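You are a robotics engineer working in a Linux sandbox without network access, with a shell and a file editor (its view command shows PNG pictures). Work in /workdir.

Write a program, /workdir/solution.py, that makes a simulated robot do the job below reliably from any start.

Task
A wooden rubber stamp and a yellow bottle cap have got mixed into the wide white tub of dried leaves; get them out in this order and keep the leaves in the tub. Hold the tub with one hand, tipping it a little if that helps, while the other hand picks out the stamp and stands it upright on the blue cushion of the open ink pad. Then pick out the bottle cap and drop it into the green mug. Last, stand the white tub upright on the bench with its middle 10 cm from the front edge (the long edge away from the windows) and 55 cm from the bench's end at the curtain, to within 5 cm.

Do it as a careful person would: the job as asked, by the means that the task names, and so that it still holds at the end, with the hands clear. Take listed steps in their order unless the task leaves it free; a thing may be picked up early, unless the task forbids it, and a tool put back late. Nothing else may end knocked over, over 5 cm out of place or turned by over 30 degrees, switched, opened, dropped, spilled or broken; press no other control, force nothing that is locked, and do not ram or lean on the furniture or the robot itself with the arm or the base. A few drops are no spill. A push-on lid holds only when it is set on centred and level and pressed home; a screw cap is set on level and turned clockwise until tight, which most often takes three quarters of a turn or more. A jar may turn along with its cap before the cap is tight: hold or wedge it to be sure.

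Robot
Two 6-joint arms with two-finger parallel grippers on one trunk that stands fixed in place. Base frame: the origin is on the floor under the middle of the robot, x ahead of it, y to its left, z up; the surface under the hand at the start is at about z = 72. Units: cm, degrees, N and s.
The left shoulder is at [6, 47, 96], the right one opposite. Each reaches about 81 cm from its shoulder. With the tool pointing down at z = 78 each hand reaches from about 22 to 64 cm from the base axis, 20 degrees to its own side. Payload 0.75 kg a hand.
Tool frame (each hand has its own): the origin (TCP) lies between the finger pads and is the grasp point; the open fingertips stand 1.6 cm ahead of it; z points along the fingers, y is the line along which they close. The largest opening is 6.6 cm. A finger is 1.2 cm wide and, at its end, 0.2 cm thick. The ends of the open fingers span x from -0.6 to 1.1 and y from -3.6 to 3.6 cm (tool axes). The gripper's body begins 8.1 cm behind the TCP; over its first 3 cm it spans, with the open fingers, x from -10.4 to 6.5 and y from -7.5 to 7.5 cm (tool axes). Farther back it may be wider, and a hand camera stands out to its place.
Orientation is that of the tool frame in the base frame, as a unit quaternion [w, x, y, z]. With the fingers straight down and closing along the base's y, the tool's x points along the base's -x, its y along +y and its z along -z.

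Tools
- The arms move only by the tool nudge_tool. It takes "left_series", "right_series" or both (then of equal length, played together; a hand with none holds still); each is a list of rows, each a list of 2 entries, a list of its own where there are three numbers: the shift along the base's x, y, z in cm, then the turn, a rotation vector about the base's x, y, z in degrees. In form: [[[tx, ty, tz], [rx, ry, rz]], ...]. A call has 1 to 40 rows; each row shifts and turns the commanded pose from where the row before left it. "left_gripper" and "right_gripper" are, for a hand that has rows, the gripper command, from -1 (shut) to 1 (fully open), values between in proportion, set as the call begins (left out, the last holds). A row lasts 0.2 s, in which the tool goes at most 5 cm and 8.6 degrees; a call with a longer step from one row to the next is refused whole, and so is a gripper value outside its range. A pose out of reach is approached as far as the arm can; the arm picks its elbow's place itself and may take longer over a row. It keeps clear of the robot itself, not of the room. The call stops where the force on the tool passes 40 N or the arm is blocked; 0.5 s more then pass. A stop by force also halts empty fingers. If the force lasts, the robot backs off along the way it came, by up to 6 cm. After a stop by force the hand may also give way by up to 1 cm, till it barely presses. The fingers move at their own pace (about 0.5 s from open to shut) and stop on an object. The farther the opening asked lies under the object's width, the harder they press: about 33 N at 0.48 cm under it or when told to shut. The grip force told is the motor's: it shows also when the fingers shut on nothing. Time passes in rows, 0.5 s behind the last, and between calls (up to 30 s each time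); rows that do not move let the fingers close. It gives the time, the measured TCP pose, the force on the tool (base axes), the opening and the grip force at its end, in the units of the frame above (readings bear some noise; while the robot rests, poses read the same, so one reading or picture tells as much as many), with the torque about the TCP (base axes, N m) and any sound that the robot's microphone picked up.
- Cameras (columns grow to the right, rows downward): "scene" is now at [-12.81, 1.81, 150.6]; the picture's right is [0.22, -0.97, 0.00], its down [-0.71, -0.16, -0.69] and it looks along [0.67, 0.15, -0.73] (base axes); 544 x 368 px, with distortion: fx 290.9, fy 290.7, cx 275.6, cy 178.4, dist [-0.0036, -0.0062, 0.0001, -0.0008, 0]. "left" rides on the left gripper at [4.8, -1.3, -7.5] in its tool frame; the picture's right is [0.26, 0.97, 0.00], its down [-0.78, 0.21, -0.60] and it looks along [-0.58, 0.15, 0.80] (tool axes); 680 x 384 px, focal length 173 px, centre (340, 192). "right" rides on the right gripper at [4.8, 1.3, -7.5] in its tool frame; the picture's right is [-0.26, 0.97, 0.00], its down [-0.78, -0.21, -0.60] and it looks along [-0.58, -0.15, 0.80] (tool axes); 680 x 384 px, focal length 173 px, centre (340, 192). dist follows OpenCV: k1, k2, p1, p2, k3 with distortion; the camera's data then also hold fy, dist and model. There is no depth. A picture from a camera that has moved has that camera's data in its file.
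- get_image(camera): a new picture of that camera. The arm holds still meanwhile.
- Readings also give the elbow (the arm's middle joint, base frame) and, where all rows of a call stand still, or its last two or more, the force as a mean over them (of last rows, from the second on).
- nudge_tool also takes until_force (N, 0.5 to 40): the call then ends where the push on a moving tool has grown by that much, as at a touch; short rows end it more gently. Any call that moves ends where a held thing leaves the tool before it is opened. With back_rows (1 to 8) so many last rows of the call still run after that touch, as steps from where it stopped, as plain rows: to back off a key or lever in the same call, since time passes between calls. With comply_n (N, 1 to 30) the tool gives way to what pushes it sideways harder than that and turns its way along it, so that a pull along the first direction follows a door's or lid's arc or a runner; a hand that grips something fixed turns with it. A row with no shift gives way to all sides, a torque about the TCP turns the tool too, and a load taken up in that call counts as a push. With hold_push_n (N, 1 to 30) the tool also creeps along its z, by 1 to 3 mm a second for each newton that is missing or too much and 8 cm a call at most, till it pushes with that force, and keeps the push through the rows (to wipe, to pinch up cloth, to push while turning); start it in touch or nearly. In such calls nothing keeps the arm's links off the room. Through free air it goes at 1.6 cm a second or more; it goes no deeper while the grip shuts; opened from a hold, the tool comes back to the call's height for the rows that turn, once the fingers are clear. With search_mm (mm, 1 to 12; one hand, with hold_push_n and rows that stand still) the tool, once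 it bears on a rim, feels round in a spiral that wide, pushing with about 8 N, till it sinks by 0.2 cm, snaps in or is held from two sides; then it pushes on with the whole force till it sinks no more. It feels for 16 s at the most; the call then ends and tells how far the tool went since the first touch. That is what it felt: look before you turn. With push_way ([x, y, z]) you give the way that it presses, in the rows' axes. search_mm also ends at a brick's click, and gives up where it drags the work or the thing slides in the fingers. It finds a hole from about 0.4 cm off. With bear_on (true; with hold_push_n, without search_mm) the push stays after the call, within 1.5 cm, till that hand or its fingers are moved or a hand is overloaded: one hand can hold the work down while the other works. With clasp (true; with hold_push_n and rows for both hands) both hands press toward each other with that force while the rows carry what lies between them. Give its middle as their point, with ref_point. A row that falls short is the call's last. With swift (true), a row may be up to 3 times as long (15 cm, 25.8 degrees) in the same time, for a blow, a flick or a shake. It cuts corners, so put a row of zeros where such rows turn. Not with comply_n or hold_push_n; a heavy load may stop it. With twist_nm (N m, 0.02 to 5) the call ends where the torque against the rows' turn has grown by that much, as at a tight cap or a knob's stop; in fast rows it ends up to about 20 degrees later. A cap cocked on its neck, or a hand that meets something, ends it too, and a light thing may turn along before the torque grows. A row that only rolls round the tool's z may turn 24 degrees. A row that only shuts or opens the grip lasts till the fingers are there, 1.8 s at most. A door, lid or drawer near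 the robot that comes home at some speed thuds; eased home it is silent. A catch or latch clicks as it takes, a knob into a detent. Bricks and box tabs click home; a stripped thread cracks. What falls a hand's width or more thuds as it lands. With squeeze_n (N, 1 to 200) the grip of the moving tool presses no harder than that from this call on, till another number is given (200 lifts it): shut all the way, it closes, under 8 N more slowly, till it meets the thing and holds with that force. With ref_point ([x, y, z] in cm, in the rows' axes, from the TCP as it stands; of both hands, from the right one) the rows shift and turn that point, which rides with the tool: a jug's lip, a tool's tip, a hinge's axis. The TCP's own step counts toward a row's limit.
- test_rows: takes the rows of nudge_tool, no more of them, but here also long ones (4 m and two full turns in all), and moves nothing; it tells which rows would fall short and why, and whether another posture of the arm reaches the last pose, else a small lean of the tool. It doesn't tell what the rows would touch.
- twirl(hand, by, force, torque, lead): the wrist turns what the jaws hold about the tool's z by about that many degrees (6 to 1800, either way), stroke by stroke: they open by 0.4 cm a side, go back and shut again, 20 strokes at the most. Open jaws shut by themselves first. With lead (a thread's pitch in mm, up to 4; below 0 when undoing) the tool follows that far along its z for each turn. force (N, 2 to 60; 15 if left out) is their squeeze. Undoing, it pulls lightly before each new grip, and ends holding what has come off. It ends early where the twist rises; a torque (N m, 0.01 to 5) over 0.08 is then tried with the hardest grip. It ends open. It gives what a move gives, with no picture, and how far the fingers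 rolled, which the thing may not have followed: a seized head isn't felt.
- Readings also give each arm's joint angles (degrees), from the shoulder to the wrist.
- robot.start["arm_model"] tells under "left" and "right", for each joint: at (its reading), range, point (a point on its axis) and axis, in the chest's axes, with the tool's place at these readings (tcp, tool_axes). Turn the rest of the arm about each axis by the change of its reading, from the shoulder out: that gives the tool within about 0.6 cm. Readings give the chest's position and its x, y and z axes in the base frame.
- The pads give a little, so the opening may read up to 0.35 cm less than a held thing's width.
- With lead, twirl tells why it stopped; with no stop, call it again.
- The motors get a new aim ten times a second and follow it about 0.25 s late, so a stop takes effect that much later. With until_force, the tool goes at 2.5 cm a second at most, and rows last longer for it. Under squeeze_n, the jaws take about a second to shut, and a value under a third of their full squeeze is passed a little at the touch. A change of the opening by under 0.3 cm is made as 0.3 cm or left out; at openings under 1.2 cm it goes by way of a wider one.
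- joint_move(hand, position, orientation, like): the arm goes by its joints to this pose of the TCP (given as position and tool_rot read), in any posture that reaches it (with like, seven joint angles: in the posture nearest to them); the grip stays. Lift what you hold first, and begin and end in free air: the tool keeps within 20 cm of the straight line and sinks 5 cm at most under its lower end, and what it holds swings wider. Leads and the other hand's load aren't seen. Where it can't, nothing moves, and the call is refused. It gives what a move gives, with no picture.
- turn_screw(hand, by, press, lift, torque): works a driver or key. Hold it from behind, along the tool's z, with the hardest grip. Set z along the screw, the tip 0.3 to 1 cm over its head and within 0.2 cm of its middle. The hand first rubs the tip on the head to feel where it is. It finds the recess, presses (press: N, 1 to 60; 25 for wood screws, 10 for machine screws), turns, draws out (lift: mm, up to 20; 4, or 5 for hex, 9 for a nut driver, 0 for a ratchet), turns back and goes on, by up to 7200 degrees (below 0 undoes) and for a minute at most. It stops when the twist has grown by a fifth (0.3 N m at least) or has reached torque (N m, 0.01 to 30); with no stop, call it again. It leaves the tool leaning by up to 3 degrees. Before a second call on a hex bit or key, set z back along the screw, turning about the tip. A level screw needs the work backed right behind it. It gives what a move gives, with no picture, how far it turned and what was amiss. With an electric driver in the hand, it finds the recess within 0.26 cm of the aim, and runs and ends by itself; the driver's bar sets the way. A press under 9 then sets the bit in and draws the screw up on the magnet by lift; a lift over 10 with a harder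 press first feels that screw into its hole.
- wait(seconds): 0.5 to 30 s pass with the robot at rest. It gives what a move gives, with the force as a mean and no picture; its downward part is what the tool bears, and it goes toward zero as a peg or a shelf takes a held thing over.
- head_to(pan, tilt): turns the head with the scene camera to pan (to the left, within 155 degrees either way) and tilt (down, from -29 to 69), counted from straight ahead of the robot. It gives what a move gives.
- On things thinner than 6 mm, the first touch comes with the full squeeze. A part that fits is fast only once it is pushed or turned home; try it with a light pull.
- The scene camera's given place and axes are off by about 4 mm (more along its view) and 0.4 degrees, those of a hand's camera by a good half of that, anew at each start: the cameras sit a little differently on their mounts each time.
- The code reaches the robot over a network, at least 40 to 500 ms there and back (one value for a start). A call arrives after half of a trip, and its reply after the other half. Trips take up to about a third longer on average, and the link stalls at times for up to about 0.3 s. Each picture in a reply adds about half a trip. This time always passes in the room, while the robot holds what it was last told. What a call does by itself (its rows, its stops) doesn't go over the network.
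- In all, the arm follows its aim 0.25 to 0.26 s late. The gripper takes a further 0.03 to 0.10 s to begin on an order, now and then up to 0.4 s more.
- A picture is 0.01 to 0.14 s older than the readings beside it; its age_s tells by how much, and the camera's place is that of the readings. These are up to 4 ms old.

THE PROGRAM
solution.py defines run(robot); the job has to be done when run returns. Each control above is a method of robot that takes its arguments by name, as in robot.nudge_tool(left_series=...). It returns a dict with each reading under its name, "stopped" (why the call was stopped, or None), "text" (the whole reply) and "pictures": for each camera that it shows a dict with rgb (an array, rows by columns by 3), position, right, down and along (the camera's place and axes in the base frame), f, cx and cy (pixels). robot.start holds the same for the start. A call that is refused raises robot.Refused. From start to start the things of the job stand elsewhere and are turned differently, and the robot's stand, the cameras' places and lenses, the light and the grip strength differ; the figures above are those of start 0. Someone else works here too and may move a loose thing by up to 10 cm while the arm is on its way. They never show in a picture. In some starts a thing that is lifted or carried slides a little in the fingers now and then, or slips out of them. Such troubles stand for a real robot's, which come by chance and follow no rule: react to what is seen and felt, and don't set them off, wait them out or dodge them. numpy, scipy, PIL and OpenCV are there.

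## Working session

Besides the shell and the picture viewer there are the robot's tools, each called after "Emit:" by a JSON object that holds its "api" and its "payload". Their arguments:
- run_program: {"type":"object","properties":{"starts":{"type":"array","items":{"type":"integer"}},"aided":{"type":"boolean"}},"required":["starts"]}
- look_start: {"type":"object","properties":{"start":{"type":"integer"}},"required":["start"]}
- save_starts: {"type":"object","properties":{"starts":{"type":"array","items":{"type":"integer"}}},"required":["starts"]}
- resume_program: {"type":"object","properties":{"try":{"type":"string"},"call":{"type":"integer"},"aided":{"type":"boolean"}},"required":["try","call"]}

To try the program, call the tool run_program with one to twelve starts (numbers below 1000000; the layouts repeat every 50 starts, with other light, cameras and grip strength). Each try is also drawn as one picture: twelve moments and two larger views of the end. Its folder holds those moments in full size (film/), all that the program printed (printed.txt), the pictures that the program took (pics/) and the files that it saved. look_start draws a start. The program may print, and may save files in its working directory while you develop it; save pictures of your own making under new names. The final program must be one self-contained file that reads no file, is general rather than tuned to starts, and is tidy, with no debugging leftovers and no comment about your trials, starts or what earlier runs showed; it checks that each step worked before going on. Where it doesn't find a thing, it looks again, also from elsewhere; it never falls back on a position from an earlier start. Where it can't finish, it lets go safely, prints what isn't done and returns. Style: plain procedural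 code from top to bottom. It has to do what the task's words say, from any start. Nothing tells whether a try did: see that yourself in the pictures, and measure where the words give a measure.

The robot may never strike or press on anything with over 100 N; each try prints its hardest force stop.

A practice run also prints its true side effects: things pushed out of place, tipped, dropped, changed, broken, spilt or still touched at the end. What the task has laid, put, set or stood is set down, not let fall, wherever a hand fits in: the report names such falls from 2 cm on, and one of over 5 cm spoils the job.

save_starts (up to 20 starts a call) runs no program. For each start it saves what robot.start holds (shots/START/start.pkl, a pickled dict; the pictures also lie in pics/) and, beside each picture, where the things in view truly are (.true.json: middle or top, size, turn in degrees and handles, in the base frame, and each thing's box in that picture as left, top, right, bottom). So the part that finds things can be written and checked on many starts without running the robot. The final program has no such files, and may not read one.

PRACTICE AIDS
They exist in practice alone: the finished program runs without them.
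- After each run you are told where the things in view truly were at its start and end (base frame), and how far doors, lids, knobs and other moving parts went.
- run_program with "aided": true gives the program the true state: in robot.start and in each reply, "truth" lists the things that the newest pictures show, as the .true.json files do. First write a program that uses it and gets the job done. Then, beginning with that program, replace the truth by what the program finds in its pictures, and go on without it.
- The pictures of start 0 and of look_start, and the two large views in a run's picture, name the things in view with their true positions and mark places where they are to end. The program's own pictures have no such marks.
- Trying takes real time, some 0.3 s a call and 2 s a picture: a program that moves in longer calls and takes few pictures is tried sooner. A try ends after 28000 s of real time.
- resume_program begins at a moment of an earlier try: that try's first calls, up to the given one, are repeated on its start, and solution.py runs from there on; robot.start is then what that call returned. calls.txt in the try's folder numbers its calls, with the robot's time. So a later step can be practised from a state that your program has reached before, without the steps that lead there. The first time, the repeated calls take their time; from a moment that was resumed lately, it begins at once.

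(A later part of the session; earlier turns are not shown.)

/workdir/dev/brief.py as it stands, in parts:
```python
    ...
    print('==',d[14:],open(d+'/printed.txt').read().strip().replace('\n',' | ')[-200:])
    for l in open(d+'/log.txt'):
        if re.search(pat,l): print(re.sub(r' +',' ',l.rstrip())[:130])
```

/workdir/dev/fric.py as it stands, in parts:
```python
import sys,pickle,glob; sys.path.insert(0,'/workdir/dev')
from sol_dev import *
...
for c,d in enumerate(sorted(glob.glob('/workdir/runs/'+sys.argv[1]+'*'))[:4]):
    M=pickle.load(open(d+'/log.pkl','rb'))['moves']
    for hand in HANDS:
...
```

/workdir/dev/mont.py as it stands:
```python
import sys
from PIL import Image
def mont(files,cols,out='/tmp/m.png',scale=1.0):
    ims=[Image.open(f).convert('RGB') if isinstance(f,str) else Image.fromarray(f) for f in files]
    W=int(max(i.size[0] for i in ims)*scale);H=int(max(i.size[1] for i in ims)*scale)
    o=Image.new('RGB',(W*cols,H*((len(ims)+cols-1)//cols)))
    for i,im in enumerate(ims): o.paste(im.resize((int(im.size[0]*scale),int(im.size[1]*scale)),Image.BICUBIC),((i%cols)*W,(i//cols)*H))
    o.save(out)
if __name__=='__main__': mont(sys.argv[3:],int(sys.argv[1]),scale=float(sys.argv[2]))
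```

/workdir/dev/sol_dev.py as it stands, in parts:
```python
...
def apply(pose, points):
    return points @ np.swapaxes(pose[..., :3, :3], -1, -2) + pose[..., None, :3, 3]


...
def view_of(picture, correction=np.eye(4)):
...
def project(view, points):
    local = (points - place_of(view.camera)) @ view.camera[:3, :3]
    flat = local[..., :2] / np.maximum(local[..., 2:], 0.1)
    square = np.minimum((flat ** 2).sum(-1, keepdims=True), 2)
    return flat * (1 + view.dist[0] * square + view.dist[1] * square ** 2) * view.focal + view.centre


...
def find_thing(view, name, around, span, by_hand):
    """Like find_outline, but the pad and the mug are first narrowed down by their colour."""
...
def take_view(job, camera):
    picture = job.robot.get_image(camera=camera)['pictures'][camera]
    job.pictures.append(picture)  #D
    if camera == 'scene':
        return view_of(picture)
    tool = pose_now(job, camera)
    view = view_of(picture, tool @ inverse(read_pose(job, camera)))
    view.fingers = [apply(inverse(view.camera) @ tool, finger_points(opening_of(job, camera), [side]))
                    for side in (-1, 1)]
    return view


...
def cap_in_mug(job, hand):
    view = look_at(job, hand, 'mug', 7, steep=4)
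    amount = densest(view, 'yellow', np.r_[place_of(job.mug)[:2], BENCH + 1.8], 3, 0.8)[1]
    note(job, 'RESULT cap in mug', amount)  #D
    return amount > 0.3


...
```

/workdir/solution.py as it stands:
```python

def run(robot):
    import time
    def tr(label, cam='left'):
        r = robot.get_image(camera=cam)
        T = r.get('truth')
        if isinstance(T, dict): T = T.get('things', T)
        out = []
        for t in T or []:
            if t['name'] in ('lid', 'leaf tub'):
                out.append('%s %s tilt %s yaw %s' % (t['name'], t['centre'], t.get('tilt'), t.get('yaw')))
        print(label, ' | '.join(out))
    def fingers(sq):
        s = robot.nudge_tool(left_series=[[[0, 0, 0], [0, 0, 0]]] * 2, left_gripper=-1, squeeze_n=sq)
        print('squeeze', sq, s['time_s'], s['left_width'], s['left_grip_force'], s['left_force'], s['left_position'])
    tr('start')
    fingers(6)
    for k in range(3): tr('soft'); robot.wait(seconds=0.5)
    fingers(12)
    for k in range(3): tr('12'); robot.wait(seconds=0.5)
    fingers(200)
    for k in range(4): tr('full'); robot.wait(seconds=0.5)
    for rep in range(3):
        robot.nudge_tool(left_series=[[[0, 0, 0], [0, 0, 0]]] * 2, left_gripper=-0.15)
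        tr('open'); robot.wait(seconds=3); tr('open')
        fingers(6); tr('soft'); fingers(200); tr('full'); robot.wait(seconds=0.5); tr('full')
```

```bash
cd /workdir; head -14 runs/018_start6/printed.txt; ls runs/018_start6/pics | head -20; python - <<'EOF'
import sys,glob; sys.path.insert(0,'dev')
from mont import mont
import numpy as np
from PIL import Image
fs=sorted(glob.glob('runs/018_start6/pics/*left.png'))[:12]
mont([np.array(Image.open(f).convert('RGB')) for f in fs],4,scale=.6)
EOF
```

```text
start leaf tub [38.1, 1.9, 74.8] tilt 0 yaw 163.0 | lid [38.4, 3.1, 73.1] tilt 0 yaw -112.0
squeeze 6 270.5 0.59 6.9 [1.1, -0.8, 3.5] [43.04, 3.06, 77.55]
soft leaf tub [38.0, 1.8, 74.8] tilt 0 yaw 163.0 | lid [37.6, -2.0, 74.9] tilt 106 yaw 143.0
soft leaf tub [38.0, 1.8, 74.8] tilt 0 yaw 164.0 | lid [37.6, -1.9, 74.8] tilt 108 yaw 140.0
soft leaf tub [38.0, 1.8, 74.8] tilt 0 yaw 164.0 | lid [37.6, -1.9, 74.8] tilt 109 yaw 144.0
squeeze 12 275.8 0.58 12.3 [-5.1, 3.4, 4.4] [42.97, 3.06, 77.51]
12 leaf tub [37.9, 1.8, 74.8] tilt 0 yaw 163.0 | lid [37.6, -1.9, 74.7] tilt 109 yaw 146.0
12 leaf tub [37.9, 1.8, 74.8] tilt 0 yaw 163.0 | lid [37.7, -1.9, 74.7] tilt 109 yaw 147.0
12 leaf tub [37.9, 1.8, 74.8] tilt 0 yaw 163.0 | lid [37.7, -1.9, 74.7] tilt 109 yaw 149.0
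squeeze 200 281.1 0.52 33.1 [-4.4, 3.7, 4.0] [42.94, 3.05, 77.49]
full leaf tub [37.9, 1.8, 74.8] tilt 0 yaw 164.0 | lid [37.7, -1.9, 74.7] tilt 109 yaw 149.0
full leaf tub [37.9, 1.8, 74.8] tilt 0 yaw 164.0 | lid [37.7, -2.0, 74.7] tilt 109 yaw 149.0
full leaf tub [37.9, 1.8, 74.8] tilt 0 yaw 164.0 | lid [37.7, -2.0, 74.7] tilt 109 yaw 149.0
full leaf tub [37.9, 1.8, 74.8] tilt 0 yaw 164.0 | lid [37.7, -2.0, 74.7] tilt 109 yaw 150.0
157_left.json
157_left.png
160_left.json
160_left.png
162_left.json
162_left.png
164_left.json
164_left.png
167_left.json
167_left.png
169_left.json
169_left.png
171_left.json
171_left.png
174_left.json
174_left.png
176_left.json
176_left.png
178_left.json
178_left.png
```

View /tmp/m.png

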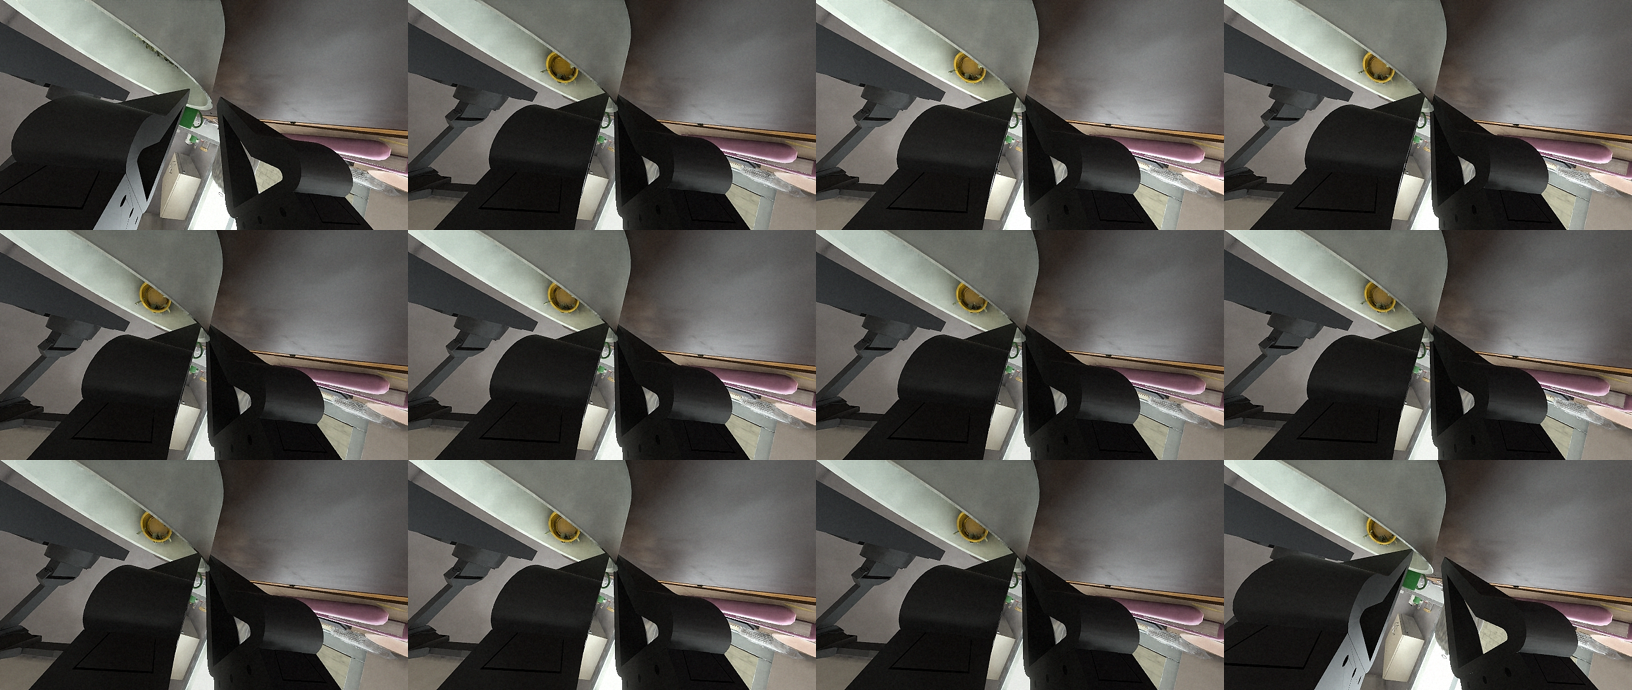

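```bash
cd /workdir; cat > dev/probe_pinch.py <<'EOF'

def run(robot):
    def tr(label, cam='left'):
        r = robot.get_image(camera=cam)
        T = r.get('truth')
        if isinstance(T, dict): T = T.get('things', T)
        out = []
        for t in T or []:
            if t['name'] in ('lid', 'leaf tub'):
                out.append('%s %s %s %s' % (t['name'], t['centre'], t.get('tilt'), t.get('yaw')))
        print(label, ' | '.join(out))
    def fingers(w, sq=200):
        s = robot.nudge_tool(left_series=[[[0, 0, 0], [0, 0, 0]]] * 2, left_gripper=2 * w / 6.6 - 1, squeeze_n=sq)
        tr('%s %s: %s %s %s' % (w, sq, s['time_s'], s['left_width'], s['left_grip_force']))
    tr('start')
    for w in (2.0, 1.6, 1.25, 0.9, 0.55, 0.2):
        fingers(w)
EOF
cp dev/probe_pinch.py solution.py
```

```text
(no output)
```

Emit:
{"api": "resume_program", "payload": {"try": "017_start6", "call": 128, "aided": true}}

```text
start 6: the program ran to its end; ended at 277 s after 13 calls; force stops 0; side effects: leaf tub is still touched; picture: runs/019_start6/film.png
truly, at the start (base frame, cm): leaf tub middle [49.6, -3.9, 74.8], turned -90.0 degrees; rubber stamp middle [50.6, -3.7, 76.3], turned -89.0 degrees; pad top [46.2, 21.1, 73.4], turned 135.0 degrees; lid middle [47.3, -4.0, 73.0], turned -90.0 degrees; mug middle [49.9, -31.0, 76.7], turned 10.0 degrees; packing bench top [63.5, -16.0, 72.0], turned -90.0 degrees; ink pad middle [43.6, 18.6, 72.8], turned 135.0 degrees
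truly, at the end (base frame, cm): leaf tub middle [38.0, 1.8, 74.8], turned 164.0 degrees; rubber stamp middle [46.8, 20.9, 77.3], turned -44.0 degrees; pad top [46.2, 21.1, 73.4], turned 135.0 degrees; lid middle [38.0, 2.0, 73.4], turned -111.0 degrees; mug middle [49.9, -31.0, 76.7], turned 10.0 degrees; packing bench top [63.5, -16.0, 72.0], turned -90.0 degrees; ink pad middle [43.6, 18.6, 72.8], turned 135.0 degrees; dried leaf middle [62.4, 7.6, 72.4], turned 45.0 degrees; crimping iron jaw middle [65.1, 0.7, 73.5], turned to 16.0 degrees (shut 16.0, open 0.0); unsealed tea bag middle [64.9, 16.3, 72.5], its own corners [[67.1, 20.3, 72.6], [61.7, 19.6, 72.6], [62.7, 12.6, 72.5], [68.1, 13.4, 72.5]], 100% lying open; mini crimping iron middle [68.2, -1.2, 73.5], turned 93.0 degrees; pocket scale middle [76.4, -1.7, 73.2], turned -96.0 degrees; scale lid middle [75.8, -7.7, 73.9], turned to 180.0 degrees (shut 0.0, open 180.0); plastic plate middle [81.5, 16.0, 73.4], turned -90.0 degrees; plastic spoon middle [81.9, 12.5, 73.0], turned 71.0 degrees
truly, parts that move: crimping iron jaw turns from 16 (shut) to 0 (open) degrees: 16 at the start, 16 to 16 on the way, 16 at the end; scale power key slides from 0 (shut) to 2 (open) mm: -0 at the start, -0 to -0 on the way, -0 at the end; scale tare key slides from 0 (shut) to 2 (open) mm: -0 at the start, -0 to -0 on the way, -0 at the end; scale lid turns from 0 (shut) to 180 (open) degrees: 180 at the start, 180 to 180 on the way, 180 at the end
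start leaf tub [38.1, 1.9, 74.8] 0 163.0 | lid [38.4, 3.1, 73.1] 0 -112.0
2.0 200: 269.0 1.96 0.0 leaf tub [38.1, 1.9, 74.8] 0 163.0 | lid [38.2, 2.1, 73.5] 16 -107.0
1.6 200: 270.3 1.57 0.1 leaf tub [38.1, 1.9, 74.8] 0 163.0 | lid [38.2, 2.1, 73.4] 13 -108.0
1.25 200: 271.7 1.26 0.0 leaf tub [38.1, 1.9, 74.8] 0 163.0 | lid [38.2, 2.1, 73.4] 13 -108.0
0.9 200: 273.0 0.92 0.5 leaf tub [38.1, 1.9, 74.8] 0 163.0 | lid [38.1, 2.1, 73.4] 13 -109.0
0.55 200: 275.1 0.52 26.9 leaf tub [38.0, 1.8, 74.8] 0 164.0 | lid [38.0, 2.0, 73.4] 13 -108.0
0.2 200: 276.4 0.56 17.5 leaf tub [38.0, 1.8, 74.8] 0 164.0 | lid [38.0, 2.0, 73.4] 12 -112.0
```

```bash
cd /workdir; python - <<'EOF'
s=open('dev/probe_pinch.py').read()
s=s[:s.index("    tr('start')")]+"""    tr('start')
    for k in range(3):
        robot.wait(seconds=1); tr('wait')
    for w in (2.5, 2.2, 0):
        fingers(w)
"""
open('solution.py','w').write(s)
EOF
```

```text
(no output)
```

Emit:
{"api": "resume_program", "payload": {"try": "017_start6", "call": 128, "aided": true}}

```text
start 6: the program ran to its end; ended at 278 s after 13 calls; force stops 0; side effects: leaf tub is still touched; picture: runs/020_start6/film.png
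truly, at the start (base frame, cm): leaf tub middle [49.6, -3.9, 74.8], turned -90.0 degrees; rubber stamp middle [50.6, -3.7, 76.3], turned -89.0 degrees; pad top [46.2, 21.1, 73.4], turned 135.0 degrees; lid middle [47.3, -4.0, 73.0], turned -90.0 degrees; mug middle [49.9, -31.0, 76.7], turned 10.0 degrees; packing bench top [63.5, -16.0, 72.0], turned -90.0 degrees; ink pad middle [43.6, 18.6, 72.8], turned 135.0 degrees
truly, at the end (base frame, cm): leaf tub middle [37.9, 1.9, 74.9], turned 163.0 degrees; rubber stamp middle [46.8, 20.9, 77.3], turned -44.0 degrees; pad top [46.2, 21.1, 73.4], turned 135.0 degrees; lid middle [38.1, 2.0, 73.4], turned -110.0 degrees; mug middle [49.9, -31.0, 76.7], turned 10.0 degrees; packing bench top [63.5, -16.0, 72.0], turned -90.0 degrees; ink pad middle [43.6, 18.6, 72.8], turned 135.0 degrees; dried leaf middle [62.4, 7.6, 72.4], turned 45.0 degrees; crimping iron jaw middle [65.1, 0.7, 73.5], turned to 16.0 degrees (shut 16.0, open 0.0); unsealed tea bag middle [64.9, 16.3, 72.5], its own corners [[67.1, 20.3, 72.6], [61.7, 19.6, 72.6], [62.7, 12.6, 72.5], [68.1, 13.4, 72.5]], 100% lying open; mini crimping iron middle [68.2, -1.2, 73.5], turned 93.0 degrees; pocket scale middle [76.4, -1.7, 73.2], turned -96.0 degrees; scale lid middle [75.8, -7.7, 73.9], turned to 180.0 degrees (shut 0.0, open 180.0); plastic plate middle [81.5, 16.0, 73.4], turned -90.0 degrees; plastic spoon middle [81.9, 12.5, 73.0], turned 71.0 degrees
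truly, parts that move: crimping iron jaw turns from 16 (shut) to 0 (open) degrees: 16 at the start, 16 to 16 on the way, 16 at the end; scale power key slides from 0 (shut) to 2 (open) mm: -0 at the start, -0 to -0 on the way, -0 at the end; scale tare key slides from 0 (shut) to 2 (open) mm: -0 at the start, -0 to -0 on the way, -0 at the end; scale lid turns from 0 (shut) to 180 (open) degrees: 180 at the start, 180 to 180 on the way, 180 at the end
start leaf tub [38.1, 1.9, 74.8] 0 163.0 | lid [38.4, 3.1, 73.1] 0 -112.0
wait leaf tub [38.1, 1.9, 74.8] 0 163.0 | lid [38.4, 3.1, 73.1] 0 -112.0
wait leaf tub [38.1, 1.9, 74.8] 0 163.0 | lid [38.4, 3.1, 73.1] 0 -112.0
wait leaf tub [38.1, 1.9, 74.8] 0 163.0 | lid [38.4, 3.1, 73.1] 0 -112.0
2.5 200: 274.6 2.47 0.0 leaf tub [38.1, 1.9, 74.8] 0 163.0 | lid [38.2, 2.1, 73.5] 15 -107.0
2.2 200: 275.9 2.16 0.0 leaf tub [38.1, 1.9, 74.8] 0 163.0 | lid [38.2, 2.1, 73.4] 13 -110.0
0 200: 277.4 0.54 32.8 leaf tub [37.9, 1.9, 74.9] 0 163.0 | lid [38.1, 2.0, 73.4] 12 -110.0
```

```bash
cd /workdir; python - <<'EOF'
s=open('dev/probe_pinch.py').read()
s=s[:s.index("    tr('start')")]+"""    tr('start')
    fingers(0)
    for rep in range(3):
        fingers(2.8); robot.wait(seconds=4); tr('rest'); fingers(1.6); fingers(0)
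"""
open('solution.py','w').write(s)
EOF
```

```text
(no output)
```

Emit:
{"api": "resume_program", "payload": {"try": "017_start6", "call": 128, "aided": true}}

```text
start 6: the program ran to its end; ended at 298 s after 27 calls; force stops 0; side effects: leaf tub is still touched; picture: runs/021_start6/film.png
truly, at the start (base frame, cm): leaf tub middle [49.6, -3.9, 74.8], turned -90.0 degrees; rubber stamp middle [50.6, -3.7, 76.3], turned -89.0 degrees; pad top [46.2, 21.1, 73.4], turned 135.0 degrees; lid middle [47.3, -4.0, 73.0], turned -90.0 degrees; mug middle [49.9, -31.0, 76.7], turned 10.0 degrees; packing bench top [63.5, -16.0, 72.0], turned -90.0 degrees; ink pad middle [43.6, 18.6, 72.8], turned 135.0 degrees
truly, at the end (base frame, cm): leaf tub middle [37.8, 2.0, 74.8], turned 160.0 degrees; rubber stamp middle [46.8, 20.9, 77.3], turned -44.0 degrees; pad top [46.2, 21.1, 73.4], turned 135.0 degrees; lid middle [38.2, -1.1, 74.0], turned 168.0 degrees; mug middle [49.9, -31.0, 76.7], turned 10.0 degrees; packing bench top [63.5, -16.0, 72.0], turned -90.0 degrees; ink pad middle [43.6, 18.6, 72.8], turned 135.0 degrees; dried leaf middle [62.4, 7.6, 72.4], turned 45.0 degrees; crimping iron jaw middle [65.1, 0.7, 73.5], turned to 16.0 degrees (shut 16.0, open 0.0); unsealed tea bag middle [64.9, 16.3, 72.5], its own corners [[67.1, 20.3, 72.6], [61.7, 19.6, 72.6], [62.7, 12.6, 72.5], [68.1, 13.4, 72.5]], 100% lying open; mini crimping iron middle [68.2, -1.2, 73.5], turned 93.0 degrees; pocket scale middle [76.4, -1.7, 73.2], turned -96.0 degrees; scale lid middle [75.8, -7.7, 73.9], turned to 180.0 degrees (shut 0.0, open 180.0); plastic plate middle [81.5, 16.0, 73.4], turned -90.0 degrees; plastic spoon middle [81.9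, 12.5, 73.0], turned 71.0 degrees
truly, parts that move: crimping iron jaw turns from 16 (shut) to 0 (open) degrees: 16 at the start, 16 to 16 on the way, 16 at the end; scale power key slides from 0 (shut) to 2 (open) mm: -0 at the start, -0 to -0 on the way, -0 at the end; scale tare key slides from 0 (shut) to 2 (open) mm: -0 at the start, -0 to -0 on the way, -0 at the end; scale lid turns from 0 (shut) to 180 (open) degrees: 180 at the start, 180 to 180 on the way, 180 at the end
start leaf tub [38.1, 1.9, 74.8] 0 163.0 | lid [38.4, 3.1, 73.1] 0 -112.0
0 200: 269.0 0.52 32.8 leaf tub [38.0, 1.7, 74.9] 0 165.0 | lid [39.5, -1.6, 74.6] 112 -172.0
2.8 200: 270.5 2.83 0.1 leaf tub [38.0, 1.7, 74.8] 0 165.0 | lid [39.5, -1.6, 74.5] 111 -171.0
rest leaf tub [38.0, 1.7, 74.8] 0 165.0 | lid [39.5, -1.6, 74.4] 113 -172.0
1.6 200: 277.0 1.64 0.1 leaf tub [38.0, 1.7, 74.8] 0 165.0 | lid [39.5, -1.6, 74.3] 113 -172.0
0 200: 278.5 0.54 32.9 leaf tub [37.9, 1.8, 74.9] 1 163.0 | lid [38.7, -1.5, 74.3] 120 179.0
2.8 200: 279.8 2.84 0.1 leaf tub [37.9, 1.8, 74.8] 0 163.0 | lid [38.9, -1.4, 74.1] 119 -176.0
rest leaf tub [37.9, 1.8, 74.8] 0 163.0 | lid [38.9, -1.4, 74.1] 121 -177.0
1.6 200: 286.2 1.64 0.1 leaf tub [37.9, 1.8, 74.8] 0 163.0 | lid [38.8, -1.4, 74.1] 121 -177.0
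0 200: 287.8 0.54 32.7 leaf tub [37.9, 1.9, 74.8] 0 161.0 | lid [38.6, -1.4, 74.1] 123 -178.0
2.8 200: 289.3 2.84 0.0 leaf tub [37.9, 1.9, 74.8] 0 161.0 | lid [38.6, -1.4, 74.1] 123 -178.0
rest leaf tub [37.9, 1.9, 74.8] 0 161.0 | lid [38.6, -1.4, 74.1] 123 -179.0
1.6 200: 295.7 1.64 0.1 leaf tub [37.9, 1.9, 74.8] 0 161.0 | lid [38.6, -1.4, 74.1] 123 -179.0
0 200: 297.2 0.54 33.0 leaf tub [37.8, 2.0, 74.8] 0 160.0 | lid [38.2, -1.1, 74.0] 135 168.0
```

```bash
cd /workdir; cp dev/solution_017.py solution.py; cat > dev/t8.py <<'EOF'
import sys,pickle,glob,re; sys.path.insert(0,'/workdir/dev')
from sol_dev import *
from mont import mont
ims=[]
for d in sorted(glob.glob('/workdir/runs/01[57]_start*')):
    L=open(d+'/log.txt').read().split('\n'); P=pickle.load(open(d+'/log.pkl','rb'))['pictures']
    for i,l in enumerate(L):
        if 'RESULT cap in mug' in l:
            j=max(k for k in range(i) if 'mug pic' in L[k]); n=int(re.search(r'pic (\d+)',L[j]).group(1))
            v=view_of(P[n])
            # find the mug again in the uncorrected view
            R=[re.search(r'survey mug \[(.*?)\]',x) for x in L[:i]]; m=np.array([float(a) for a in [r for r in R if r][-1].group(1).split()])
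            pose,share=find_thing(v,'mug',m,4,True)
            xs=np.arange(-5,5,.05)
            g=np.stack(np.meshgrid(xs,xs,[-8],indexing='ij'),-1)[:,:,0]
            px=project(v,apply(pose,g.reshape(-1,3))).reshape(200,200,2).astype(np.float32)
            im=cv2.remap(v.rgb,px,None,cv2.INTER_LINEAR)
            cv2.putText(im,d[-10:]+' '+l.split()[-1],(2,12),0,.45,(255,255,0),1)
            ims.append(im)
            c=im[50:150,50:150].reshape(-1,3).astype(float); s=(c[:,0]-c[:,2])/(c[:,0]+10); k=np.argsort(s)
            print(d[-10:],l.split()[-1],'top',c[k[-600:]].mean(0).round(),'median',np.median(c,0))
mont(ims,6,scale=1.4)
EOF
python dev/t8.py
```

```text
015_start1 0.55 top [73. 53.  7.] median [86.  78.  66.5]
015_start2 0.50 top [101.  78.  36.] median [76. 70. 57.]
015_start3 0.62 top [126.  97.  39.] median [75. 71. 57.]
017_start4 0.00 top [61. 58. 50.] median [68. 66. 58.]
017_start4 0.09 top [44. 34.  9.] median [50. 46. 35.]
017_start5 0.54 top [102.  79.  32.] median [80. 74. 58.]
017_start6 0.00 top [73. 69. 61.] median [76. 72. 65.]
017_start7 0.51 top [142. 109.  48.] median [81. 76. 58.]
017_start8 0.34 top [100.  72.  25.] median [77. 67. 50.]
017_start9 0.41 top [97. 70. 23.] median [74. 65. 48.]
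```

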